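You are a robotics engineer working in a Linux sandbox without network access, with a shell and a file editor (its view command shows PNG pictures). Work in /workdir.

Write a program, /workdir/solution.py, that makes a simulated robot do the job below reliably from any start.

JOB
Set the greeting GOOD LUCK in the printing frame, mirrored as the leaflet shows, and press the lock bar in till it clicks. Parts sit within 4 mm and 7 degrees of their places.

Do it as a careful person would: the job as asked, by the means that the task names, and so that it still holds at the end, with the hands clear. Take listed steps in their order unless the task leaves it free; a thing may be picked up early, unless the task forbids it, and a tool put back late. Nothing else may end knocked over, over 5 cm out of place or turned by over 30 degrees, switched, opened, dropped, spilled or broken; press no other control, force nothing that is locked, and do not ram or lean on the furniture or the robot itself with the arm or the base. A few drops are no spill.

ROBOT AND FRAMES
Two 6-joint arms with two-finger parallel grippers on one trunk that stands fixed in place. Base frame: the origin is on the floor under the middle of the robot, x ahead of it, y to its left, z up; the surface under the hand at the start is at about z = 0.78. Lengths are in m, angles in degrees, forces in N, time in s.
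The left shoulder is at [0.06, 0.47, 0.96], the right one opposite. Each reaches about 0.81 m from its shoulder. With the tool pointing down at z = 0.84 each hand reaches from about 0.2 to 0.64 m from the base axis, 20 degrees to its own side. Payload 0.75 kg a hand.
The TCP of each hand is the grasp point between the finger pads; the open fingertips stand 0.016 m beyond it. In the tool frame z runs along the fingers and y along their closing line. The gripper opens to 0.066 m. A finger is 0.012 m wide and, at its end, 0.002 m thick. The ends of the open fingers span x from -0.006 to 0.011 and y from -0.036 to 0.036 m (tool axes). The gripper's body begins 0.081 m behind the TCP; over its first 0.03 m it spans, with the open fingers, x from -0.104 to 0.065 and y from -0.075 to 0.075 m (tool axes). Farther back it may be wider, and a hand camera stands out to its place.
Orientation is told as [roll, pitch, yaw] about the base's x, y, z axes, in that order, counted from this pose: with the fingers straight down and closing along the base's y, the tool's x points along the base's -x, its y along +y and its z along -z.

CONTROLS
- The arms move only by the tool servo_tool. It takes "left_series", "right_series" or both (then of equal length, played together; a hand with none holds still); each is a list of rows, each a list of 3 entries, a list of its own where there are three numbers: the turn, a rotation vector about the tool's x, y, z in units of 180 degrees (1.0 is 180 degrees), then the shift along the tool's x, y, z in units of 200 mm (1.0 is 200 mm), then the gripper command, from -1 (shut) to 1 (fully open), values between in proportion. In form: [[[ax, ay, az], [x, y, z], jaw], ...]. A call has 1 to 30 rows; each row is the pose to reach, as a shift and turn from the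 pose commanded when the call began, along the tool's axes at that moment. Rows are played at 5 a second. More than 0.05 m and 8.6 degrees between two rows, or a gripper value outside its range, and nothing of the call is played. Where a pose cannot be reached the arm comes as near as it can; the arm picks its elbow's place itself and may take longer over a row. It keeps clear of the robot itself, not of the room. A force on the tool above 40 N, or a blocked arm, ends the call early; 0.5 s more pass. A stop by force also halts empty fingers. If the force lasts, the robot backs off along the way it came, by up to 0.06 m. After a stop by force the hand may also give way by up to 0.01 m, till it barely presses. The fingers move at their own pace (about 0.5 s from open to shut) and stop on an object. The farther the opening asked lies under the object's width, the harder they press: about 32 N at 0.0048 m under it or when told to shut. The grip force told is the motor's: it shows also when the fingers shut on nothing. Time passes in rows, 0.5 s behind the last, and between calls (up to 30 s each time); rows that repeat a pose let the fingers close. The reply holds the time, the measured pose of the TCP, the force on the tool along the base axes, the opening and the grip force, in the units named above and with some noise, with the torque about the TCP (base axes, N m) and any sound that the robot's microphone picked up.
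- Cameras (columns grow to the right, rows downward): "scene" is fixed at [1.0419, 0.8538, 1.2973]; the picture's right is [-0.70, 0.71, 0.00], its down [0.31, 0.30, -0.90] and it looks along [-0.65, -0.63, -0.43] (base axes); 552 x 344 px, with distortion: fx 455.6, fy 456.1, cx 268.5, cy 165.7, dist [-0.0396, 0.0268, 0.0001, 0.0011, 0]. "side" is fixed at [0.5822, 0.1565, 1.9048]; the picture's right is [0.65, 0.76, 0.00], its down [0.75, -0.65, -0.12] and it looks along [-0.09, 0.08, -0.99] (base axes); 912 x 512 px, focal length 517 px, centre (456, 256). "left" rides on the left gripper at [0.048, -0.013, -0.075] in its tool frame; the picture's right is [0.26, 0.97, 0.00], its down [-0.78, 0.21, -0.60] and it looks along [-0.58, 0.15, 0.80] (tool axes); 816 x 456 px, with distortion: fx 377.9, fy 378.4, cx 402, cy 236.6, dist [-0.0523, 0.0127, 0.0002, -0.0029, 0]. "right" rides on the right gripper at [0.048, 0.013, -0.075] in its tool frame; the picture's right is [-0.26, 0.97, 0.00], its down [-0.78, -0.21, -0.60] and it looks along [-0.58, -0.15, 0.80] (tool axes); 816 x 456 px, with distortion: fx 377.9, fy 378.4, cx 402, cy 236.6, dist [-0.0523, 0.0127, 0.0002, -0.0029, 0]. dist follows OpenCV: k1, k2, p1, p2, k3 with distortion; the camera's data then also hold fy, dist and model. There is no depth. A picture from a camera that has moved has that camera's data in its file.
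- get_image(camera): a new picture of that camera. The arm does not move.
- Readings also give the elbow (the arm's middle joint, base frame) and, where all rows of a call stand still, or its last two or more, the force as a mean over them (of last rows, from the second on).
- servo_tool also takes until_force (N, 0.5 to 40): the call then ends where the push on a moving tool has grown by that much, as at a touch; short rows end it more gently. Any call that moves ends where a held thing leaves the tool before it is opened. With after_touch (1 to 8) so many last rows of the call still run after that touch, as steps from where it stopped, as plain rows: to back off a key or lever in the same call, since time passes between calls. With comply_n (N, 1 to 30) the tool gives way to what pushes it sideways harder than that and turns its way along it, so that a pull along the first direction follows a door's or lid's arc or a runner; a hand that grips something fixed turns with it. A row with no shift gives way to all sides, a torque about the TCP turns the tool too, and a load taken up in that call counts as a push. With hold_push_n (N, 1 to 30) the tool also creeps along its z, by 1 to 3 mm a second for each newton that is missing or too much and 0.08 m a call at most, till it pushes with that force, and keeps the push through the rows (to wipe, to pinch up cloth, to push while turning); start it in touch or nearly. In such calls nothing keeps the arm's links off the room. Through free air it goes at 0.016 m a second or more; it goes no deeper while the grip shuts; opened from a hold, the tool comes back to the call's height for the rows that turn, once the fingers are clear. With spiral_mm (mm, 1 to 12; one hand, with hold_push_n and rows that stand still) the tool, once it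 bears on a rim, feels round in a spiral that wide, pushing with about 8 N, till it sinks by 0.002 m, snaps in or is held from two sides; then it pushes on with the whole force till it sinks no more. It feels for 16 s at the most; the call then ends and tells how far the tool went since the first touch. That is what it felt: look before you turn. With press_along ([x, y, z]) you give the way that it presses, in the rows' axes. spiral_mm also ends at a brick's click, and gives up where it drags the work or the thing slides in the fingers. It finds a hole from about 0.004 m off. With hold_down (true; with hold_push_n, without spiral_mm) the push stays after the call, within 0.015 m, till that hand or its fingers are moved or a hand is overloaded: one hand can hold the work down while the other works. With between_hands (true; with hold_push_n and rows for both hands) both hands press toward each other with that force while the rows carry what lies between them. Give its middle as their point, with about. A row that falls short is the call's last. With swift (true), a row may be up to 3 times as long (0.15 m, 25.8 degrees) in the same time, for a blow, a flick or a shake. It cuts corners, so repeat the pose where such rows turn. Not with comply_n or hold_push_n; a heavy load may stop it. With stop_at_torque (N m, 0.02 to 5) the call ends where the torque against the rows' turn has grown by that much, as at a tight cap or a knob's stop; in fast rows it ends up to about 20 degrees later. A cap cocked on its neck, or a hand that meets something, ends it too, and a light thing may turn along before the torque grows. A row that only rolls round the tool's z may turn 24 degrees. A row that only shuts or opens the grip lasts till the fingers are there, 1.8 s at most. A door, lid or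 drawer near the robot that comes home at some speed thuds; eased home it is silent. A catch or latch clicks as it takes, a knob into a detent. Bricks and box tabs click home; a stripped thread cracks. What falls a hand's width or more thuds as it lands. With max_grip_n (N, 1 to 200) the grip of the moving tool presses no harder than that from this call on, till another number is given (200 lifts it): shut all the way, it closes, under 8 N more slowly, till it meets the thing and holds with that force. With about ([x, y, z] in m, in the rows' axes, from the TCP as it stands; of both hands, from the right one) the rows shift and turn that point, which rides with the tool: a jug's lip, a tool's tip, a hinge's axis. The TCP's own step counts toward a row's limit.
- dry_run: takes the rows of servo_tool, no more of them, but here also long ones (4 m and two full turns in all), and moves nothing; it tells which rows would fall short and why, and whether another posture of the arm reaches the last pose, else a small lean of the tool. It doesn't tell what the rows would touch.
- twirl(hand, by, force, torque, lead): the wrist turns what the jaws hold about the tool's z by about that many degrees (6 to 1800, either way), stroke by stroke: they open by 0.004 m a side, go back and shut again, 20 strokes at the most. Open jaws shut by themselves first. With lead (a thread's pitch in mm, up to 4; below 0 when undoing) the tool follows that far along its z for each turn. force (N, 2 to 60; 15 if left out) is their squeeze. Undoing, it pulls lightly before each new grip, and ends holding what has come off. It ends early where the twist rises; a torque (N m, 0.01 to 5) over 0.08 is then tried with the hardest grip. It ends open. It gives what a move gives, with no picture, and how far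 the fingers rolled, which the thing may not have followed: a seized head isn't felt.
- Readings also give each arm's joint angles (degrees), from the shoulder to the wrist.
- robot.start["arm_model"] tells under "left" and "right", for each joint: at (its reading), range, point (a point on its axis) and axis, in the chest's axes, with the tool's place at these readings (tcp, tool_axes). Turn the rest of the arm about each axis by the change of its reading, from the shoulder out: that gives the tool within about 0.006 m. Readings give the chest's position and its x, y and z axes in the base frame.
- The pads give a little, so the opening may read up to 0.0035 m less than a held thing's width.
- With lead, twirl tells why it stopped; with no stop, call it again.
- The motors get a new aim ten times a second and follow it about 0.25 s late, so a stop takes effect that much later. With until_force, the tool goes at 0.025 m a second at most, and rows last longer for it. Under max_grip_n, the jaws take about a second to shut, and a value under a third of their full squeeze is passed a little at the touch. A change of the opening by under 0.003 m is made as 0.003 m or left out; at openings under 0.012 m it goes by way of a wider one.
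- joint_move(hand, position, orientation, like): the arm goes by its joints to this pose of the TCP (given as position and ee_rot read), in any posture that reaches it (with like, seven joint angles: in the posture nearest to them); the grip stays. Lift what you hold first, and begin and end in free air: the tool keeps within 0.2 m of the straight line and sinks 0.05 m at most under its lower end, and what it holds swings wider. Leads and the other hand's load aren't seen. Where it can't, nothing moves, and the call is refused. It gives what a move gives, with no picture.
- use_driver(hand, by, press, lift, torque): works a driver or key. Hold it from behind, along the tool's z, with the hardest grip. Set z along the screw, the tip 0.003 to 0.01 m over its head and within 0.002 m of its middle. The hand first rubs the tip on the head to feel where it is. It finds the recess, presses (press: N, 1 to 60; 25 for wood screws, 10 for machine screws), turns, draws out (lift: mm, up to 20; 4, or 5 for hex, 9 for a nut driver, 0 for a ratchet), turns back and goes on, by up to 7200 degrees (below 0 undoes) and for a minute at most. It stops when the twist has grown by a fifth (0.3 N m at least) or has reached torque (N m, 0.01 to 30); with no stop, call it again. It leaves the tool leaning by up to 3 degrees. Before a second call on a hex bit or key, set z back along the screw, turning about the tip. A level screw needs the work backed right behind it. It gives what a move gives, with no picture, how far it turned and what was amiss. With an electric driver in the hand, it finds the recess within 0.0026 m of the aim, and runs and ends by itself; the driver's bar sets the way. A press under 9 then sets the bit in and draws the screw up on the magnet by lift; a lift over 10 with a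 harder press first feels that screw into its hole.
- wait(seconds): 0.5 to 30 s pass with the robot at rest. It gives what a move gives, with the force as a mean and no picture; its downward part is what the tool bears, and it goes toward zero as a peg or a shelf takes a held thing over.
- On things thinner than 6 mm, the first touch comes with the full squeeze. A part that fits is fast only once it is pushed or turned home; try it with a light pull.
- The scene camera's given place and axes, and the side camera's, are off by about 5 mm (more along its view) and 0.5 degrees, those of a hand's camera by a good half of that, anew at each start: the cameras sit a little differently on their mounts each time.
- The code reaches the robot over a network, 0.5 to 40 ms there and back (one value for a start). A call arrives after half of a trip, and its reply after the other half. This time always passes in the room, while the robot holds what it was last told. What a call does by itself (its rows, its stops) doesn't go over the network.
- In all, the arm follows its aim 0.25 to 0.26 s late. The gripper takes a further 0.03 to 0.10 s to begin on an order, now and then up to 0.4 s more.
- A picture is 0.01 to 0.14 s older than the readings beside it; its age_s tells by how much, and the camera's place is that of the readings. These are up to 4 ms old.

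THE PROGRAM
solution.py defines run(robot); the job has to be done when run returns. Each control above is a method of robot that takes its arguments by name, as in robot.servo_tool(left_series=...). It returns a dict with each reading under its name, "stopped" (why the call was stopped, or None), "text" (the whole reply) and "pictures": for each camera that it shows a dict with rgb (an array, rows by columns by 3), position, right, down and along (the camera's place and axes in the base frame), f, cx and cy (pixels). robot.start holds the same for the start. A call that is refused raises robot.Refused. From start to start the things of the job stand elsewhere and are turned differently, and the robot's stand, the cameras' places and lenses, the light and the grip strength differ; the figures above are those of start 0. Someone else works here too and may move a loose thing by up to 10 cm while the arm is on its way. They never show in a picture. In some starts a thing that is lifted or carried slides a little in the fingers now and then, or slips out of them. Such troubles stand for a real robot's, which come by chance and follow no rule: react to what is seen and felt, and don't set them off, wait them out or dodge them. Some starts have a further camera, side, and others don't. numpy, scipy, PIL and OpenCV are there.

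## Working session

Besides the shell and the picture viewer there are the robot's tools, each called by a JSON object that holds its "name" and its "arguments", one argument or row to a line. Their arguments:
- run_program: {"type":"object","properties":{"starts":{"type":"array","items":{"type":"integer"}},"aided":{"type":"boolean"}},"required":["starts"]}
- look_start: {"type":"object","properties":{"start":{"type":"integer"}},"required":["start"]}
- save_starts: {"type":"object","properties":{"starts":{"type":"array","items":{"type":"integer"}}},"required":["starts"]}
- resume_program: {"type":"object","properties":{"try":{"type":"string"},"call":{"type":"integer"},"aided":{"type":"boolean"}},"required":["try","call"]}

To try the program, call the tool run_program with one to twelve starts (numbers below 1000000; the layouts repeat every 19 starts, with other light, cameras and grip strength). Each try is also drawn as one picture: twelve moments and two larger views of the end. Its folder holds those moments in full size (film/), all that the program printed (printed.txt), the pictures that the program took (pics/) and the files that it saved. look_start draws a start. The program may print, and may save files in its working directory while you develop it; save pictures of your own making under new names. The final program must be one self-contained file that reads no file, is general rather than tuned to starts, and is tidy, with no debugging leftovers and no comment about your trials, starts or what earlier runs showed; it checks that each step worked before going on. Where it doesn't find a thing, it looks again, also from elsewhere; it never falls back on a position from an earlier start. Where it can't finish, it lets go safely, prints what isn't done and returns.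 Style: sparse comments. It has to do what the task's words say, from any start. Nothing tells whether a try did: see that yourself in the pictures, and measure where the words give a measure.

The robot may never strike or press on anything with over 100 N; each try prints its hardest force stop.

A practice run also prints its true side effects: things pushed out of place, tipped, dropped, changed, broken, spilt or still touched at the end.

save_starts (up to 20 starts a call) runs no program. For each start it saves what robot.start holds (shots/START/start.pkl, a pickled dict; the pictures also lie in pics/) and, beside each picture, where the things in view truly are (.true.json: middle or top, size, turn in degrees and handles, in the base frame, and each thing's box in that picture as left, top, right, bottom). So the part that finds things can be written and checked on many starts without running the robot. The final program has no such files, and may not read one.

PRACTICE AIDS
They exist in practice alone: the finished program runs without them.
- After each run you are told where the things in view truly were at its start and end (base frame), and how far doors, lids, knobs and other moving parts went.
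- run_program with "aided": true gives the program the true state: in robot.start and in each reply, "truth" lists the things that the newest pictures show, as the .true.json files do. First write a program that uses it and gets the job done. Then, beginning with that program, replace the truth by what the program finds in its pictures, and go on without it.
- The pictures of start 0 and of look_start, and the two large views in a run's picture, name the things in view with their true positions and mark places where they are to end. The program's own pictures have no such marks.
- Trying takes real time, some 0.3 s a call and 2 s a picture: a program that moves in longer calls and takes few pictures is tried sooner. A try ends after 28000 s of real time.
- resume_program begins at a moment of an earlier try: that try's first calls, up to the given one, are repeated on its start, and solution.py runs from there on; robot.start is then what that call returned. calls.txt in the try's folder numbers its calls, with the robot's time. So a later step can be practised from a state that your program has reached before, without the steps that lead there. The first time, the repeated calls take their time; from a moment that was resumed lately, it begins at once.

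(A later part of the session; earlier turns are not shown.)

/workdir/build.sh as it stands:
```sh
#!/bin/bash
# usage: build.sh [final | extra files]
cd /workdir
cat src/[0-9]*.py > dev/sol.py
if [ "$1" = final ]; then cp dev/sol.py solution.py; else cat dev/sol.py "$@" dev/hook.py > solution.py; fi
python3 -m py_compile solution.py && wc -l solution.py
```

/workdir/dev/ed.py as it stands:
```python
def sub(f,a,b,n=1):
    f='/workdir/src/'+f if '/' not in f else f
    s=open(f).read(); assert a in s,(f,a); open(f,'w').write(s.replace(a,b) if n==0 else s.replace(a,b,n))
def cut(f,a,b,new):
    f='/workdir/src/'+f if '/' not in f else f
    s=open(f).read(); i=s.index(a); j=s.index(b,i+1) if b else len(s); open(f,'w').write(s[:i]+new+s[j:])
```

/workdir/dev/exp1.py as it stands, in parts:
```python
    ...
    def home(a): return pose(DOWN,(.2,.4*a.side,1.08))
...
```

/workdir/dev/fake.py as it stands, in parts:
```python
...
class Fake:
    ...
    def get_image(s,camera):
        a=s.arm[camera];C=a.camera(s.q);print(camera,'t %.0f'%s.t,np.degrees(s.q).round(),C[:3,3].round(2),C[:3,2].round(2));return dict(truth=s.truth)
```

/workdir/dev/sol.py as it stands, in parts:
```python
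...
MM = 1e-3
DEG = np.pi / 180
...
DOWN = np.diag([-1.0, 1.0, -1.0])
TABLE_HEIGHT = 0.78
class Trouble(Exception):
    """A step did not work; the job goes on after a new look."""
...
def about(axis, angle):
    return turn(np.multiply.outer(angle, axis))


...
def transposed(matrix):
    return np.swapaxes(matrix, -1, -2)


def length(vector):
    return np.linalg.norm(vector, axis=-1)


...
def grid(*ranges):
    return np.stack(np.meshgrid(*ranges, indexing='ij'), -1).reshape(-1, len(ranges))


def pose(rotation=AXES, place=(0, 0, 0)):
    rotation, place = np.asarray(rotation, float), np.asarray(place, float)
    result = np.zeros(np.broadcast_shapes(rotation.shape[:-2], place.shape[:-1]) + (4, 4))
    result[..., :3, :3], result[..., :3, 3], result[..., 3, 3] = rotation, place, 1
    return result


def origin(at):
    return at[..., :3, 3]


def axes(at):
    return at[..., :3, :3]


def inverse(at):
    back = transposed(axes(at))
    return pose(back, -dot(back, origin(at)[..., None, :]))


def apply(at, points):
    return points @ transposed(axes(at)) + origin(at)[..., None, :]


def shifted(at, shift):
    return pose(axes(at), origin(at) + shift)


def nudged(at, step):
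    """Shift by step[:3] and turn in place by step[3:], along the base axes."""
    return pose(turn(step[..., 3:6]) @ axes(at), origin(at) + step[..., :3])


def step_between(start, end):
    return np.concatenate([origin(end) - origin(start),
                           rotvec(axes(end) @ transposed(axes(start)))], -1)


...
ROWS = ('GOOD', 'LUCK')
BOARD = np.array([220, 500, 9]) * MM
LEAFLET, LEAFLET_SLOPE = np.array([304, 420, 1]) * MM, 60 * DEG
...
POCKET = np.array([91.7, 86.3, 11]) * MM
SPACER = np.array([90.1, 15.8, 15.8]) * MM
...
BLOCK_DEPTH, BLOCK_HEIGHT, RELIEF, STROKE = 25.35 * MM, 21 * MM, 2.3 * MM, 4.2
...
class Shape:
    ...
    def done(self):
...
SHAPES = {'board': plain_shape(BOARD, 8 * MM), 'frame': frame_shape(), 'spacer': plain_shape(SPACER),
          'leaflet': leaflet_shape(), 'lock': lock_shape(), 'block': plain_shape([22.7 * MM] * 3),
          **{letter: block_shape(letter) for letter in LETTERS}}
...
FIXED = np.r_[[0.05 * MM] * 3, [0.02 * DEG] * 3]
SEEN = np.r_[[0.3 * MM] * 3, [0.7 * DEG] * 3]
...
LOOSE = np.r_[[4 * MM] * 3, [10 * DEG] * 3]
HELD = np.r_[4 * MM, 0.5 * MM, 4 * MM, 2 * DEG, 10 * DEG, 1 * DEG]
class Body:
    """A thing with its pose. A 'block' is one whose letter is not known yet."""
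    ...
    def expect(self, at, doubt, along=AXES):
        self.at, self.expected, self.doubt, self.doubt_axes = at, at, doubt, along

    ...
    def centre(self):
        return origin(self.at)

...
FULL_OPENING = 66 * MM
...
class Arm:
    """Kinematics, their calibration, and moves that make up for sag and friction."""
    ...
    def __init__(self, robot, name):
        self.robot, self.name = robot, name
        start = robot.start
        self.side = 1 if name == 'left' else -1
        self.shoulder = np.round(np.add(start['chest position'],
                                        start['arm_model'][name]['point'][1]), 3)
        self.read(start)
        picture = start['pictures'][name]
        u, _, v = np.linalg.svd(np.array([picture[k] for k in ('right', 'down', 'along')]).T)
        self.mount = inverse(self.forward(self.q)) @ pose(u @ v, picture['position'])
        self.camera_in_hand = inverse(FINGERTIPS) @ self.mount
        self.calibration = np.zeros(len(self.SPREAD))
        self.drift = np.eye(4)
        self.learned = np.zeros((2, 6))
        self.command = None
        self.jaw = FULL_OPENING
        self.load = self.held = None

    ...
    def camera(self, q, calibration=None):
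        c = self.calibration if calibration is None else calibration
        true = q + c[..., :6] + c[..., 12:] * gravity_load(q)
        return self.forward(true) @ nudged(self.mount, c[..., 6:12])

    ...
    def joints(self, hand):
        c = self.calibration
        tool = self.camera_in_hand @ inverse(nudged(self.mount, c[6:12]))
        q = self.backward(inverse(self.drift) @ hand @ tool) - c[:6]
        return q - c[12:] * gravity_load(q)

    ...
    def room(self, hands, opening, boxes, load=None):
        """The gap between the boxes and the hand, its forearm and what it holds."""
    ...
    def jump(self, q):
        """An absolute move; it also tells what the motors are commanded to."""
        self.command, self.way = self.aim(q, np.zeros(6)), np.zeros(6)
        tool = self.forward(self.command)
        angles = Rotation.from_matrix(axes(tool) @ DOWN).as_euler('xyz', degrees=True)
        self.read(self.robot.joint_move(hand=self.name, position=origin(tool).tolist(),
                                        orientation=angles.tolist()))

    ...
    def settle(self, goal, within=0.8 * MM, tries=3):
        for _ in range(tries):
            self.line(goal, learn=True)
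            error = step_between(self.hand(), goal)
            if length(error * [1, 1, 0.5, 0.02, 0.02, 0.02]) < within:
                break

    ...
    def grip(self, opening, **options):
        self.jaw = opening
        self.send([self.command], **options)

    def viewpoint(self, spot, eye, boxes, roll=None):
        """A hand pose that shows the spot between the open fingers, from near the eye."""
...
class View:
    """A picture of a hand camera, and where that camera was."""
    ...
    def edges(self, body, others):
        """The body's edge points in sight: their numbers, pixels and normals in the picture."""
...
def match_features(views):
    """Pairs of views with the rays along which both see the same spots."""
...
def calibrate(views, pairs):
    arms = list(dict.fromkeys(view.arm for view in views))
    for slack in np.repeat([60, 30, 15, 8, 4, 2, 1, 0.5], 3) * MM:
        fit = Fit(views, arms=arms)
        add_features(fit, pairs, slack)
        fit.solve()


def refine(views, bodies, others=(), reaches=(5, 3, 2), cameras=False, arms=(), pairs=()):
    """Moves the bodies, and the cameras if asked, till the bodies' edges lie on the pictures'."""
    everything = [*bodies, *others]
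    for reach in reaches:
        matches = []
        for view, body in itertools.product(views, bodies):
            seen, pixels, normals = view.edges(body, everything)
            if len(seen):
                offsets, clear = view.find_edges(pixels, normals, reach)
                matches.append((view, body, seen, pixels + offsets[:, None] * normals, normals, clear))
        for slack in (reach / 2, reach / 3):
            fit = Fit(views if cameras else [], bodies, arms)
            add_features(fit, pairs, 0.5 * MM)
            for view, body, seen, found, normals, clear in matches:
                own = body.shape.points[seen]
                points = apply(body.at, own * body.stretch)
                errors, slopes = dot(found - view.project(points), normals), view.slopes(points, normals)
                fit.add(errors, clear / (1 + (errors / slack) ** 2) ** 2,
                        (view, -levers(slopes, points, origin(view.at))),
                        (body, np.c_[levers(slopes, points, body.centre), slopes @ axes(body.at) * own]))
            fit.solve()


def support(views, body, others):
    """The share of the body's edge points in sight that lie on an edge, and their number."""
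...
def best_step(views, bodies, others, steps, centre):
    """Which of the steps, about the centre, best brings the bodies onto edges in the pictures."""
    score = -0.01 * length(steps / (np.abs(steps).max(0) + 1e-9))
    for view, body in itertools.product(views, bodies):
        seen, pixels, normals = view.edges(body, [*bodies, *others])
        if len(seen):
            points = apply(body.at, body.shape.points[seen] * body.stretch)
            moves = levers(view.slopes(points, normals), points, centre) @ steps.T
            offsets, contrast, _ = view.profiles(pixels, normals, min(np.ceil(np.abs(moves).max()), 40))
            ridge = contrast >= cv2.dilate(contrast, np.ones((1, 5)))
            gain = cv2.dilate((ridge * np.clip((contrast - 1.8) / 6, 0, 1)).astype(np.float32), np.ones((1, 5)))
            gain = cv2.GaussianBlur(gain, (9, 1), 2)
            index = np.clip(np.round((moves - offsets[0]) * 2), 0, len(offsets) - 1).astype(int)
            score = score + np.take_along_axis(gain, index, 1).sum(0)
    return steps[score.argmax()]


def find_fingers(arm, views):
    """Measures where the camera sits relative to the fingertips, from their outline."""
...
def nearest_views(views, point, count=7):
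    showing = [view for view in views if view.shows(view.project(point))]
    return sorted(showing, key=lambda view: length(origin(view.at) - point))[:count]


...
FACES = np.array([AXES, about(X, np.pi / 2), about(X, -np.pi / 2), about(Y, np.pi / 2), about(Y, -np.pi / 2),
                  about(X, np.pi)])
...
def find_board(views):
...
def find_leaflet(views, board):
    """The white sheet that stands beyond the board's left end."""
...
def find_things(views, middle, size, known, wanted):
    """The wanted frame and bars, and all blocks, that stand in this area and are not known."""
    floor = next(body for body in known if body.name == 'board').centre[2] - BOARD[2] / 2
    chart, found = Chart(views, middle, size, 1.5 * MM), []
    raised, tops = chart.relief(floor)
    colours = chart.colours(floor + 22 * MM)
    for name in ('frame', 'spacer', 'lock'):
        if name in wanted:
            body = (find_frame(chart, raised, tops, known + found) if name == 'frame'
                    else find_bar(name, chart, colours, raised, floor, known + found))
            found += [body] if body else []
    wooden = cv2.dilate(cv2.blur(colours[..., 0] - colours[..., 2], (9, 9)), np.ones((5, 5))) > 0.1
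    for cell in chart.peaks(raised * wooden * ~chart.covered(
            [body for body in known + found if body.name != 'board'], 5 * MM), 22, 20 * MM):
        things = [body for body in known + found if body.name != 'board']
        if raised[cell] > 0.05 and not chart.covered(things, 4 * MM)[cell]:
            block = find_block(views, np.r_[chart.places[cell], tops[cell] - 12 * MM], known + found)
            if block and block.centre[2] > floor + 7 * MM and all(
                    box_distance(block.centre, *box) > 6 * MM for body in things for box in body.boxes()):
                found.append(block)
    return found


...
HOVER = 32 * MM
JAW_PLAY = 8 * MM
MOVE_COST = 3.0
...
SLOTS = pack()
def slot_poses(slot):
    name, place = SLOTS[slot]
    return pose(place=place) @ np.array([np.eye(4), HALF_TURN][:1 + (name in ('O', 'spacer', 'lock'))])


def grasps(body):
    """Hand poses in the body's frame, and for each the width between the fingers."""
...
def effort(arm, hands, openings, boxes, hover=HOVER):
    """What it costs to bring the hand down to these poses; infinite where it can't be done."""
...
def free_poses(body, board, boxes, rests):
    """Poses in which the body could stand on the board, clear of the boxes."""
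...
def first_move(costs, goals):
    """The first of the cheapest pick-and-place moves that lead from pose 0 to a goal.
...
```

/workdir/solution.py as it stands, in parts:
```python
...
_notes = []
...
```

```bash
cd /workdir; cat > src/7_job.py <<'EOF'

# ---------------------------------------------------------------- the job

TABLE = (pose(place=(0.6, 0, TABLE_HEIGHT - 0.05)), np.array([0.42, 1, 0.05]))
SHIFTS = grid(*[np.arange(-4, 5) * MM] * 2, np.arange(-3, 4, 1.5) * MM, [0], [0], [0])
MOVES = grid(*[np.arange(-6, 7) * MM] * 2, [-MM, 0, MM], [0], [0], np.arange(-12, 13, 3) * DEG)
SLIPS = grid(np.arange(-5, 6) * MM, [0], np.arange(-4, 7) * MM, [0], np.arange(-15, 16, 3) * DEG, [0])
JOGGED = np.r_[[MM] * 3, [1.5 * DEG] * 3]


class Lost(Trouble):
    """Something is not where it was thought to be."""

    def __init__(self, message, place):
        super().__init__(message)
        self.place = place


class Workshop:
    """The arms, what is known about the things, and the looks that keep this up to date."""

    def __init__(self, robot):
        self.robot = robot
        self.arms = [Arm(robot, name) for name in ('left', 'right')]
        self.bodies, self.clutter = [], []
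        self.leaflet = (pose(place=(0.5, 0.45, 0.9)), np.array([0.22, 0.29, 0.15]))
        self.active = None

    def find(self, name):
        return next((body for body in self.bodies if body.name == name), None)

    def boxes(self, *without):
        return [TABLE, self.leaflet, *self.clutter,
                *(box for body in self.bodies if body not in without for box in body.boxes())]

    def contents(self):
        frame = self.find('frame')
        return [body for body in self.bodies if frame and body is not frame and body.name != 'board'
                and all(body is not arm.load for arm in self.arms)
                and (np.abs(origin(inverse(frame.at) @ body.at)) < [*POCKET[:2] / 2, 0.05]).all()]

    def park(self, arm):
        arm.drift = np.eye(4)
        arm.travel(pose(DOWN, (0.2, 0.4 * arm.side, 1.08)), self.boxes())

    def travel(self, arm, goal):
        if self.active not in (None, arm):
            self.park(self.active)
        self.active, arm.drift = arm, np.eye(4)
        arm.travel(goal, self.boxes(arm.load), arm.load and apply(arm.held, arm.load.hull))

    def photo(self, arm):
        return View(arm, self.robot.get_image(camera=arm.name)['pictures'][arm.name])

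    def tour(self, stops):
        views = []
        for arm, spot, eye, roll in stops:
            hand = arm.viewpoint(spot, eye, self.boxes(), roll * DEG * arm.side)
            if hand is not None:
                arm.jaw = FULL_OPENING
                self.travel(arm, hand)
                views.append(self.photo(arm))
        return views

    def survey(self):
        """Calibrates both arms and their cameras on the table, and finds the things."""
        for arm in self.arms:
            arm.jump(arm.q - np.array([0, 14, 0, 0, 0, 0]) * DEG)
        self.park(self.arms[1])
        views = []
        for arm in self.arms:
            side = np.array([1, arm.side, 1])
            views += self.tour((arm, side * (*spot, TABLE_HEIGHT), side * eye, roll) for spot, eye, roll in (
                ((0.38, 0.15), (0.3, 0.22, 1.18), -120), ((0.4, 0), (0.36, 0.05, 1.16), -40),
                ((0.38, -0.1), (0.22, 0.02, 1.16), 40), ((0.42, 0.12), (0.4, 0.1, 1.18), 140)))
            find_fingers(arm, [view for view in views if view.arm is arm])
        calibrate(views, match_features(views))
        board = find_board(views)
        if board is None:
            raise Trouble('the board is not to be seen')
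        self.bodies = [board]
        self.note_leaflet(views)
        for arm in self.arms[::-1]:
            spots = [board.centre + [x, y * arm.side, 0.01] for x, y in (
                (0.15, 0), (0.15, 0.12), (0.15, 0.24), (0.05, 0.26), (0.05, 0.13), (0.04, 0.01),
                (-0.08, 0.01), (-0.08, 0.13), (-0.08, 0.26))]
            views += self.tour((arm, spot, spot + [-0.03, 0, 0.24], roll) for spot, roll in
                               zip(spots, (150, 110, 150, 100, 140, 80, 20, -40, -100)))
        pairs = match_features(views)
        calibrate(views, pairs)
        board.expected = shifted(board.at, (TABLE_HEIGHT + BOARD[2] / 2 - board.centre[2]) * Z)
        board.doubt[2] = 0.3 * MM
        refine(views, [board], [], (8, 5, 3, 2, 2), True, self.arms, pairs)
        board.expect(board.at, FIXED)
        self.note_leaflet(views)
        self.take_stock(views, board.centre + 0.02 * X, (0.4, 0.68))

    def note_leaflet(self, views):
        board = self.find('board')
        sheet = find_leaflet(views, board)
        if sheet:
            self.leaflet = (sheet.boxes()[0][0], LEAFLET / 2 + 8 * MM)
        else:
            self.leaflet = (pose(about(Y, -LEAFLET_SLOPE), board.centre + [-0.005, 0.5, 0.13]), np.array([0.18, 0.235, 0.05]))

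    def take_stock(self, views, middle, size):
        for body in self.bodies[1:]:
            if (np.abs(body.centre - middle)[:2] < np.array(size) / 2).all():
                near = nearest_views(views, body.centre)
                body.expect(body.at, LOOSE)
                refine(near, [body], self.bodies, (6, 4, 3, 2))
                if body.name == 'block' or support(near, body, self.bodies)[0] < 0.6:
                    self.bodies.remove(body)
        self.bodies += find_things(views, middle, size, self.bodies,
                                   [name for name in ('frame', 'spacer', 'lock') if not self.find(name)])
        for body in self.bodies[1:]:
            body.expect(body.at, SEEN)

    def scan(self, middle, radius):
        """Looks at an area from several sides and finds the things in it anew."""
        arm = min(self.arms, key=lambda arm: length(arm.shoulder - middle))
        ways = about(Z, arm.side * (np.arange(5) * 72 - 150) * DEG)[:, :, 0]
        middle = np.r_[middle[:2], TABLE_HEIGHT + 0.02]
        views = self.tour((arm, middle + way * radius / 3, middle + way * max(radius / 2, 0.06) + (0.17 + radius / 2) * Z, roll)
                          for way, roll in zip(ways, (-120, -60, 0, 60, 120)))
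        self.take_stock(views, middle, (2 * radius, 2 * radius))

    def look(self, arm, sought=None):
        """Corrects the poses of the hand, of what it holds and of the things near it."""
        view, load = self.photo(arm), arm.load
        if load:
            load.at = arm.hand() @ arm.held
        frame, contents = self.find('frame'), self.contents()
        inside = {body: inverse(frame.at) @ body.at for body in contents}
        near = [body for body in self.bodies if body is not load
                and length(body.centre - origin(arm.hand())) < 0.13 + length(body.half)]
        view.at = shifted(view.at, -best_step([view], near, self.bodies, SHIFTS, 0 * Z)[:3])
        if sought:
            sought.expect(sought.at, JOGGED * 3)
            sought.at = nudged(sought.at, best_step([view], [sought], self.bodies, MOVES, sought.centre))
        refine([view], near, self.bodies, (5, 3, 2, 2), cameras=True)
        arm.drift = view.at @ inverse(arm.camera(view.q))
        shares = {body: support([view], body, self.bodies) for body in near}
        for body, (share, count) in shares.items():
            if body.name == 'board':
                body.at = body.expected
            elif share > 0.5 and count > 25:
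                body.expect(body.at, JOGGED if body is frame or body in contents else SEEN)
                inside.pop(body, None)
            else:
                body.at = body.expected
        for body, local in inside.items():
            body.expect(frame.at @ local, JOGGED)
        if sought and not (shares[sought][0] > 0.5 and shares[sought][1] > 25):
            raise Lost(f'the {sought.name} is not where it was', sought.centre)
        if load:
            self.check_hold(arm, view)
        return view

    def check_hold(self, arm, view):
        hand, load = arm.hand(), arm.load
        load.expect(hand @ arm.held, HELD, axes(hand))
        slips = (SLIPS.reshape(-1, 2, 3) @ axes(hand).T).reshape(-1, 6)
        load.at = nudged(load.at, best_step([view], [load], self.bodies, slips, load.centre))
        refine([view], [load], self.bodies, (5, 3, 2, 2))
        if support([view], load, self.bodies)[0] < 0.45:
            raise Trouble(f'the {load.name} has slipped in the fingers')
        arm.held = inverse(hand) @ load.at


class Job(Workshop):
    """Moves the parts into the frame."""

    def stages(self, body, level, avoid=()):
        """Free poses on the board: none, upright ones, those on the side that it lies on, on any side."""
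        if level == 0:
            return np.zeros((0, 4, 4))
        sides = sorted(transposed(FACES[1:3 if body.name in ('lock', 'spacer') else 5]),
                       key=lambda side: -side[2] @ body.at[2, :3])
        things = [*self.boxes(body, self.find('board'))[1:], *avoid]
        return free_poses(body, self.find('board'), things, np.array([AXES, *sides][:(1, 2, 5)[level - 1]]))

    def plan(self, body, slot=None, avoid=()):
        """The next move on the way to the slot or, with no slot, to stand upright on the board."""
        hands, widths = grasps(body)
        frame, best = self.find('frame'), (np.inf,)
        goals = self.stages(body, 1, avoid) if slot is None else frame.at @ slot_poses(slot)
        costs = self.costs(body, body.at[None], hands, widths)
        costs = np.concatenate([costs, self.costs(body, goals, hands, widths) if slot is None
                                else self.slot_costs(slot, frame.at, hands, widths)], 1)
        for level in (0, 2, 3) if slot is None else range(4):
            stages = self.stages(body, level, avoid)
            found = first_move(np.concatenate([costs, self.costs(body, stages, hands, widths)], 1), len(goals))
            if found[0] < best[0]:
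                best = (*found, np.concatenate([body.at[None], goals, stages]))
            if best[0] < (level + 2) * MOVE_COST + 1 or np.isinf(costs[:, 0]).all():
                break
        if len(best) == 1:
            return None
        _, arm, grasp, end, poses = best
        return self.arms[arm], hands[grasp], widths[grasp], poses[end], slot is not None and end <= len(goals)

    def costs(self, body, poses, hands, widths):
        return np.array([effort(arm, poses[:, None] @ hands, widths + JAW_PLAY, self.boxes(body)) for arm in self.arms])

    def slot_costs(self, slot, frame_at, hands, widths):
        pitch = np.arccos(np.clip(-hands[:, 2, 2], -1, 1))
        fits = (np.abs(hands[:, 1, 1]) > 0.99) & (pitch < 31 * DEG)
        poses = shifted(frame_at @ slot_poses(slot), 5 * MM * Z)[:, None] @ hands
        return np.array([effort(arm, poses, widths + JAW_PLAY, [TABLE, self.leaflet]) for arm in self.arms]
                        ) + np.where(fits, (pitch / (30 * DEG)) ** 2, np.inf)

    def pick(self, arm, body, grasp, width):
        arm.jaw = FULL_OPENING
        self.travel(arm, shifted(body.at @ grasp, HOVER * Z))
        self.look(arm, body)
        goal = body.at @ grasp
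        if np.isinf(effort(arm, goal, width + JAW_PLAY - 2 * MM, self.boxes(body), 0)):
            raise Trouble(f'the {body.name} is not free for that grasp')
        arm.jaw = width + JAW_PLAY
        arm.settle(shifted(goal, 18 * MM * Z), 1.5 * MM)
        arm.settle(goal, 1 * MM)
        arm.grip(0)
        if not width - 6 * MM < arm.opening < width + 2.5 * MM:
            raise Lost(f'the grasp of the {body.name} failed', body.centre)
        offset = origin(inverse(arm.hand()) @ goal)
        arm.load, arm.held = body, shifted(inverse(grasp), offset * [1, 0, 1])

    def rise(self, arm, height=HOVER):
        arm.line(shifted(arm.hand(), height * Z), 10 * MM)

    def release(self, arm, opening):
        if arm.load:
            arm.load.expect(arm.hand() @ arm.held, LOOSE)
        arm.load = None
        arm.grip(opening)

    def put(self, arm, goal, width):
        body = arm.load
        self.travel(arm, shifted(goal @ inverse(arm.held), HOVER * Z))
        self.look(arm)
        arm.settle(shifted(goal @ inverse(arm.held), 8 * MM * Z), 1.5 * MM)
        arm.settle(shifted(goal @ inverse(arm.held), 0.5 * MM * Z), 1.2 * MM, 2)
        self.release(arm, width + JAW_PLAY)
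        self.rise(arm)
        if body.name == 'block':
            self.scan(body.centre, 40 * MM)
        else:
            arm.grip(FULL_OPENING)
            self.look(arm, body)

    def seated(self):
        """For each slot, the part that sits in it."""
        frame, result = self.find('frame'), [None] * len(SLOTS)
        for body, (slot, (name, place)) in itertools.product(self.contents(), enumerate(SLOTS)):
            error = np.abs(step_between(slot_poses(slot), inverse(frame.at) @ body.at))
            limit = np.r_[4 * MM, 4 * MM, 2 * MM, [5 * DEG] * 3]
            if name == 'spacer':
                limit[1], limit[5] = 14 * MM, 8 * DEG
            elif name == 'lock':
                limit[2:5] = 8 * MM, 12 * DEG, 8 * DEG
            if body.name == name and (error < limit).all(1).any():
                result[slot] = body
        return result

    def entry(self, slot):
        """Where a part comes down beside its neighbours, and where it then passes the rim."""
        frame, (name, home) = self.find('frame'), SLOTS[slot]
        half = SHAPES[name].half[:2]
        wall = POCKET[:2] / 2 - half
        low, high, backed = np.full(2, -np.inf), wall.copy(), np.zeros(2, bool)
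        for body, (_, place) in zip(self.seated(), SLOTS):
            if body:
                points = apply(inverse(frame.at) @ body.at, body.hull)
                k = int(abs(place[1] - home[1]) > 5 * MM)
                points = points[np.abs(points[:, 1 - k] - home[1 - k]) < half[1 - k] + 10 * MM]
                if len(points) and place[k] > home[k]:
                    high[k], backed[k] = min(high[k], points[:, k].min() - half[k]), True
                elif len(points):
                    low[k] = max(low[k], points[:, k].max() + half[k])
        gap = np.array([2.5, 10.5 if name == 'spacer' else 2.5]) * MM
        above = np.maximum(high - gap, (low + high) / 2)
        tight = above < MM - wall
        return above, np.where(tight, home[:2] + 0.3 * MM * backed, above), tight.any()

    def insert(self, arm, slot, goal, width):
        body, frame, (name, home) = arm.load, self.find('frame'), SLOTS[slot]
        turned = axes(inverse(frame.at) @ goal)

        def hand(place, height):
            return frame.at @ pose(turned, np.r_[place[:2], home[2] + height]) @ inverse(arm.held)

        def lowest(place):
            solid = [box for other in (frame, *self.contents()) for box in other.boxes()]
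            heights = np.arange(0.3, 12, 0.5) * MM
            free = arm.room(np.array([hand(place, height) for height in heights]), width + 4 * MM, solid) > 0.7 * MM
            return heights[np.argmax(free | (heights > 7 * MM))]

        high, rim = BLOCK_HEIGHT + RELIEF + 3 * MM, POCKET[2] + 2.5 * MM
        self.travel(arm, hand(self.entry(slot)[0], high + 10 * MM))
        self.look(arm, frame)
        above, below, tight = self.entry(slot)
        arm.settle(hand(above, high), 1 * MM)
        arm.settle(hand(above, rim), 0.8 * MM)
        for _ in range(3):
            if tight:
                self.look(arm)
                arm.settle(hand(below, rim), 0.4 * MM, 4)
            depth = lowest(below if name == 'spacer' else home)
            arm.line(hand(below, depth), 3 * MM, learn=True)
            self.look(arm)
            if apply(inverse(frame.at) @ body.at, body.hull * [1, 1, 0] - home[2] * Z)[:, 2].max() < min(depth + 3 * MM, 9.5 * MM):
                break
            arm.settle(hand(below, rim), 0.8 * MM)
            tight = True
        else:
            raise Trouble(f'the {name} does not enter the frame')
        if name != 'spacer':
            arm.settle(hand(home + 0.4 * MM * np.array([name != 'lock', 1, 0]), depth), 0.8 * MM, 2)
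        self.release(arm, width + 4 * MM)
        self.rise(arm)
        arm.grip(FULL_OPENING)
        body.at = shifted(body.at, frame.at[:3, 2] * (home[2] - (inverse(frame.at) @ body.at)[2, 3]) * (name != 'lock'))
        self.look(arm, body)

    def close_up(self, spacer):
        """Straddles the first row and the spacer, and draws them together."""
        frame, span = self.find('frame'), BLOCK_DEPTH + SPACER[1]
        angles = grid((6, 3, 0), np.arange(-30, 31, 7.5), (0, 180)) * DEG
        turns = about(X, angles[:, 0]) @ about(Y, angles[:, 1]) @ about(Z, angles[:, 2]) @ DOWN
        height = POCKET[2] + 1.8 * MM + 5 * MM * np.abs(np.sin(angles[:, 1])) - span / 2 * np.sin(angles[:, 0])
        hands = frame.at @ pose(turns, (POCKET[1] - span) / 2 * Y + height[:, None] * Z)
        boxes = self.boxes(frame, *self.contents())
        costs = np.array([effort(arm, hands, FULL_OPENING, boxes) + (arm is not self.active) - 10 * angles[:, 0]
                          + 0.2 * np.abs(arm.joints(hands)[:, 5] - arm.q[5]) for arm in self.arms])
        if np.isinf(costs.min()):
            return
        which, best = np.unravel_index(costs.argmin(), costs.shape)
        arm, local = self.arms[which], inverse(frame.at) @ hands[best]
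        arm.jaw = FULL_OPENING
        self.travel(arm, shifted(hands[best], HOVER * Z))
        self.look(arm, frame)
        arm.settle(frame.at @ shifted(local, 18 * MM * Z - MM * Y), 1 * MM)
        arm.settle(frame.at @ shifted(local, -MM * Y), 0.8 * MM)
        arm.grip(span + 8 * MM)
        arm.settle(frame.at @ local, 0.6 * MM, 2)
        arm.grip(span - 0.5 * MM)
        arm.grip(span + 8 * MM)
        self.rise(arm)
        arm.grip(FULL_OPENING)
        turned = axes(min(frame.at @ slot_poses(len(ROWS[0])), key=lambda at: -at[:3, 0] @ spacer.at[:3, 0]))
        spacer.at = pose(turned, apply(frame.at, SLOTS[len(ROWS[0])][1][None])[0])
        self.look(arm, spacer)

    def move(self, body, slot=None, avoid=()):
        step = self.plan(body, slot, avoid)
        if step is None:
            raise Trouble(f'there is no way to move the {body.name}')
        arm, grasp, width, goal, arrives = step
        self.pick(arm, body, grasp, width)
        self.rise(arm)
        if arrives:
            self.insert(arm, slot, goal, width)
            if body.name == 'spacer':
                self.close_up(body)
        else:
            self.put(arm, goal, width)

    def step(self):
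        """Does the next thing that is to be done; True when nothing is left."""
        seated = self.seated()
        if all(seated):
            return True
        slot = seated.index(None)
        name = SLOTS[slot][0]
        parts = [body for body in self.bodies if body.name == name and body not in seated]
        if not parts:
            raise Trouble(f'the {name} is not to be seen')
        self.move(parts[0], slot)
        return False


def run(robot):
    job = Job(robot)
    job.survey()
    while not job.step():
        pass
EOF
cd dev; python3 - <<'EOF'
from ed import *
sub('4_vision.py',"seen, pixels, normals = view.edges(body, [*bodies, *others])","seen, pixels, normals = view.edges(body, {*bodies, *others})")
sub('4_vision.py',"everything = [*bodies, *others]","everything = {*bodies, *others}")
sub('5_find.py',"""                found.append(block)
    return found""","""                found.append(block)
    return found""")
EOF
cat > hook.py <<'EOF'

# ---- dev hook
import pickle as _pk, traceback as _tb, time as _time, os as _os, sys as _sys
np.set_printoptions(precision=1, suppress=True, linewidth=200)
class _Proxy:
    def __init__(s, robot):
        s._r = robot; s.Refused = robot.Refused; s.start = robot.start; s.log = [('start', {}, s._pack(robot.start))]; s.t = robot.start.get('time_s', 0); s.base = 0
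    def _pack(s, r):
        r = dict(r)
        if r.get('pictures'):
            r['pictures'] = {k: dict(p, rgb=cv2.imencode('.png', p['rgb'])[1]) for k, p in r['pictures'].items() if k in ('left', 'right')}
        return r
    def __getattr__(s, name):
        f = getattr(s._r, name)
        def call(**kw):
            try: r = f(**kw)
            except s._r.Refused as e:
                s.log.append((name, kw, {'refused': str(e)})); _say('REFUSED', name, e); raise
            s.t = r.get('time_s', s.t)
            for line in r.get('text', '').split('\n'):
                if any(w in line.lower() for w in ('sound', 'heard', 'click', 'thud', 'stopped', 'short')): _say('TEXT', line[:300])
            s.log.append((name, kw, s._pack(r))); return r
        return call
_P = None; _notes = []; _looks = []; _out = open('trace.txt', 'w')
def _n(): return _P.base + len(_P.log) - 1
def _say(*a): print('%4d %5.0f' % (_n(), _P.t), *a, file=_out, flush=True)
def _mm(step): return np.r_[step[:3] * 1000, np.degrees(step[3:])]
def _wrap(cls, name):
    def deco(f):
        old = getattr(cls, name)
        setattr(cls, name, lambda self, *a, **k: f(old, self, *a, **k))
    return deco
def _world(job): return [(b.name, b.at.copy(), b.stretch.copy()) for b in job.bodies]
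def _state(job):
    return dict(n=_n(), arms=[{k: v for k, v in a.__dict__.items() if k not in ('robot', 'reply', 'load')} for a in job.arms], bodies=_world(job),
                active=job.active and job.active.name, other={k: v for k, v in job.__dict__.items() if k not in ('robot', 'arms', 'bodies', 'active') and not k.startswith('_')})
def _restore(job, st):
    for a, d in zip(job.arms, st['arms']): a.__dict__.update(d)
    job.bodies = []
    for name, at, stretch in st['bodies']:
        b = Body(name, at, FIXED if name == 'board' else SEEN); b.stretch = stretch; job.bodies.append(b)
    job.active = next((a for a in job.arms if a.name == st['active']), None); job.__dict__.update(st['other'])
@_wrap(Arm, 'follow')
def _(old, self, path, *a, **k):
    q0, l0, c0, w0 = self.q, self.learned.copy(), self.command, self.way
    old(self, path, *a, **k)
    _notes.append(dict(n=_n(), hand=self.name, q0=q0, path=np.array(path), q=self.q, cmd=self.command, cmd0=c0, way0=w0, way=self.way, learned=l0, a=a, k=k))
@_wrap(Arm, 'settle')
def _(old, self, goal, *a, **k):
    n = _n(); d = length(origin(goal) - origin(self.hand())); old(self, goal, *a, **k)
    _say('   settle %.0f in %d' % (d * 1000, _n() - n), _mm(step_between(goal, self.hand())), 'F', np.array(self.reply[self.name + '_force']).round())
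@_wrap(Arm, 'grip')
def _(old, self, o, **k):
    old(self, o, **k); _say('   grip %.1f -> %.1f F %.0f' % (o * 1000, self.opening * 1000, self.reply[self.name + '_finger_force']))
@_wrap(Workshop, 'photo')
def _(old, self, arm):
    self._view = old(self, arm); return self._view
@_wrap(Workshop, 'look')
def _(old, self, arm, sought=None):
    before = sought and sought.at; held = arm.held; w0 = _world(self); t = _time.process_time(); d0 = arm.drift
    try: return old(self, arm, sought)
    finally:
        v = self._view; fr = self.find('frame')
        _looks.append(dict(n=_n(), hand=arm.name, q=v.q, opening=v.opening, at=v.at, cih=arm.camera_in_hand, before=w0, after=_world(self), model=arm.camera(v.q), drift0=d0, held0=held,
                           load=arm.load and self.bodies.index(arm.load), sought=sought and sought in self.bodies and self.bodies.index(sought)))
        s = ['  look %.1fs drift' % (_time.process_time() - t), _mm(step_between(arm.camera(v.q), v.at))]
        if sought: s += ['|', sought.name, _mm(step_between(before, sought.at)), 's%.2f/%d' % support([v], sought, self.bodies)]
        if arm.load: s += ['| held', _mm(step_between(held, arm.held)), 's%.2f/%d' % support([v], arm.load, self.bodies)]
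        b = arm.load or sought
        if b and fr and b is not fr and length(b.centre - fr.centre) < .08:
            k = min((k for k in range(len(SLOTS)) if SLOTS[k][0] == b.name), key=lambda k: length(origin(inverse(fr.at) @ b.at) - SLOTS[k][1]), default=None)
            if k is not None: s += ['| slot', min((_mm(step_between(p, inverse(fr.at) @ b.at)) for p in slot_poses(k)), key=lambda e: abs(e[5]))]
        _say(*s)
@_wrap(Workshop, 'take_stock')
def _(old, self, views, *a):
    t = _time.process_time(); old(self, views, *a)
    _say('stock %.0fs' % (_time.process_time() - t), len(views), ' '.join('%s(%.0f,%.0f,%.0f T%.0f)' % (b.name, *(b.centre * 1000 - [0, 0, 780]), np.degrees(np.arccos(np.clip(b.at[2, 2], -1, 1)))) for b in self.bodies))
@_wrap(Job, 'plan')
def _(old, self, body, *a, **k):
    t = _time.process_time(); r = old(self, body, *a, **k)
    if r: _say('plan %.1fs' % (_time.process_time() - t), body.name, r[0].name, 'axis', np.abs(r[1][:3, 1]).argmax(), 'lean %.0f -> %.0f' % tuple(np.degrees(np.arccos(-(p @ r[1])[2, 2] * .9999)) for p in (body.at, r[3])), body.centre * 1000, '->', origin(r[3]) * 1000, 'SLOT' if r[4] else 'stage')
    return r
@_wrap(Job, 'step')
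def _(old, self):
    _pk.dump(_state(self), open('state_%d.pkl' % _n(), 'wb')); _say('STEP'); return old(self)
@_wrap(Workshop, 'survey')
def _(old, self):
    if not _RESUME: return old(self)
    _restore(self, _RESUME)
_RESUME = None
if globals().get('RESUME'): _RESUME = _pk.load(open('/workdir/runs/%s/state_%d.pkl' % RESUME, 'rb'))
_run = run
def run(robot):
    global _P
    _P = p = _Proxy(robot); t = _time.process_time()
    if _RESUME:
        p.base = _RESUME['n']; p.start = dict(_pk.load(open('/workdir/shots/0/start.pkl', 'rb')))
    try: _run(p)
    except Exception: print(_tb.format_exc()[-900:]); _say(_tb.format_exc())
    finally:
        print('cpu %.0f calls %d pics %d' % (_time.process_time() - t, len(p.log), sum(c[0] == 'get_image' for c in p.log)))
        _pk.dump((p.log, _notes, _looks, p.base), open('log.pkl', 'wb'))
EOF
cd ..; ./build.sh; cd dev; cat > t6.py <<'EOF'
# planner check on detected worlds
import sys,pickle,time,numpy as np
import sol as S
np.set_printoptions(precision=0,suppress=True)
class R: pass
def job_of(n):
    rb=R();rb.start=pickle.load(open(f'/workdir/shots/{n}/start.pkl','rb'));job=S.Job(rb)
    for name,at,st in pickle.load(open(f'world_{n}.pkl','rb')):
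        b=S.Body(name,at);b.stretch=st
        if name=='leaflet': job.leaflet=(b.boxes()[0][0],S.LEAFLET/2+.008)
        else: job.bodies.append(b)
    return job
if __name__=='__main__':
  for n in map(int,sys.argv[1:]):
    job=job_of(n);done=[]
    for slot,(name,_) in enumerate(S.SLOTS):
        b=next((b for b in job.bodies if b.name==name and b not in done),None)
        if b is None: continue
        done.append(b);s=f'{n} {name}:'
        for _ in range(4):
            t=time.time();r=job.plan(b,slot)
            if r is None: s+=' NONE %.1fs'%(time.time()-t);break
            s+=' [%s ax%d %.0f>%.0f %s %.1fs]'%(r[0].name[0],np.abs(r[1][:3,1]).argmax(),*(np.degrees(np.arccos(-(p@r[1])[2,2]*.9999)) for p in(b.at,r[3])),'slot' if r[4] else S.origin(r[3])[:2]*1000,time.time()-t);b.at=r[3]
            if r[4]: break
        print(s)
EOF
OMP_NUM_THREADS=1 python3 t6.py 11 4
```

```text
1773 solution.py
11 G: [l ax1 1>1 slot 0.1s]
11 O: [r ax1 7>8 [296.  11.] 6.7s] [l ax1 1>1 slot 0.1s]
11 O: [l ax1 1>1 slot 0.1s]
11 D: [r ax1 31>30 slot 0.1s]
11 spacer: [l ax1 1>1 slot 0.1s]
11 L: [l ax1 7>8 slot 0.1s]
11 U: [l ax1 1>1 slot 0.1s]
11 C: [l ax1 1>1 slot 0.0s]
11 K: [l ax1 23>22 slot 0.0s]
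11 lock: [r ax0 39>53 [296.  11.] 4.4s] [l ax1 1>1 slot 0.1s]
4 G: [r ax0 1>1 [264.  -2.] 5.1s] [l ax1 8>7 slot 0.1s]
4 O: [l ax1 1>1 slot 0.1s]
4 O: [l ax1 1>1 slot 0.1s]
4 D: [l ax1 23>22 slot 0.0s]
4 spacer: [l ax1 1>1 slot 0.0s]
4 L: [l ax1 7>7 slot 0.0s]
4 U: [l ax1 7>7 slot 0.0s]
4 C: [l ax1 1>1 slot 0.1s]
4 K: [l ax1 23>22 slot 0.1s]
4 lock: [l ax0 38>53 [281.  97.] 3.3s] [l ax1 1>1 slot 0.1s]
```

{"name": "run_program", "arguments": {
  "starts": [11],
  "aided": true
}}

```text
start 11: the program ran to its end; ended at 636 s after 388 calls; force stops 0; side effects: none; picture: runs/010_start11/film.png
truly, at the start (base frame, m): printing frame middle [0.434, 0.119, 0.797], turned 56.0 degrees; letter g block middle [0.364, -0.004, 0.801], turned -130.0 degrees; letter o block middle [0.362, -0.149, 0.801], turned 152.0 degrees; letter o block middle [0.311, 0.291, 0.801], turned 104.0 degrees; letter d block middle [0.365, -0.085, 0.801], turned 10.0 degrees; letter l block middle [0.323, 0.331, 0.801], turned 170.0 degrees; letter u block middle [0.331, 0.184, 0.801], turned 172.0 degrees; letter c block middle [0.384, 0.317, 0.801], turned 69.0 degrees; letter k block middle [0.455, -0.063, 0.801], turned -27.0 degrees; spacer bar middle [0.279, 0.152, 0.797], turned -89.0 degrees; lock bar middle [0.273, -0.162, 0.798], turned 113.0 degrees; letter p block middle [0.413, -0.126, 0.801], turned -89.0 degrees; project board middle [0.35, 0.089, 0.784], turned -91.0 degrees; letter q block middle [0.294, 0.243, 0.801], turned -99.0 degrees; letter t block middle [0.358, 0.242, 0.801], turned -84.0 degrees; paper towel middle [0.62, -0.104, 0.784], its own corners [[0.525, -0.026, 0.785], [0.512, -0.163, 0.784], [0.716, -0.183, 0.785], [0.729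, -0.046, 0.787]], 100% lying open
truly, at the end (base frame, m): printing frame middle [0.432, 0.139, 0.797], turned 56.0 degrees; letter g block middle [0.426, 0.183, 0.806], turned 56.0 degrees; letter o block middle [0.413, 0.165, 0.806], turned 56.0 degrees; letter o block middle [0.4, 0.145, 0.806], turned -124.0 degrees; letter d block middle [0.388, 0.127, 0.806], turned 56.0 degrees; letter l block middle [0.462, 0.161, 0.806], turned 56.0 degrees; letter u block middle [0.451, 0.143, 0.806], turned 56.0 degrees; letter c block middle [0.438, 0.124, 0.806], turned 56.0 degrees; letter k block middle [0.427, 0.103, 0.806], turned 56.0 degrees; spacer bar middle [0.425, 0.144, 0.802], turned 56.0 degrees; lock bar middle [0.273, -0.163, 0.797], turned 113.0 degrees; project board middle [0.35, 0.089, 0.784], turned -91.0 degrees; letter t block middle [0.358, 0.242, 0.801], turned -84.0 degrees; letter q block middle [0.294, 0.243, 0.801], turned -99.0 degrees; card offcut middle [0.566, 0.237, 0.783], its own corners [[0.578, 0.281, 0.783], [0.522, 0.225, 0.783], [0.554, 0.193, 0.783], [0.61, 0.25, 0.783]], 100% lying open; letter p block middle [0.413, -0.126, 0.801], turned -89.0 degrees
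Traceback (most recent call last):
  File "solution.py", line 1769, in run
    try: _run(p)
         ~~~~^^^
  File "solution.py", line 1670, in run
    while not job.step():
              ~~~~~~~~^^
  File "solution.py", line 1702, in <lambda>
    setattr(cls, name, lambda self, *a, **k: f(old, self, *a, **k))
                                             ~^^^^^^^^^^^^^^^^^^^^
  File "solution.py", line 1756, in _
    _pk.dump(_state(self), open('state_%d.pkl' % _n(), 'wb')); _say('STEP'); return old(self)
                                                                                    ~~~^^^^^^
  File "solution.py", line 1663, in step
    self.move(parts[0], slot)
    ~~~~~~~~~^^^^^^^^^^^^^^^^
  File "solution.py", line 1642, in move
    raise Trouble(f'there is no way to move the {body.name}')
<run_path>.Trouble: there is no way to move the K

cpu 108 calls 389 pics 83
```

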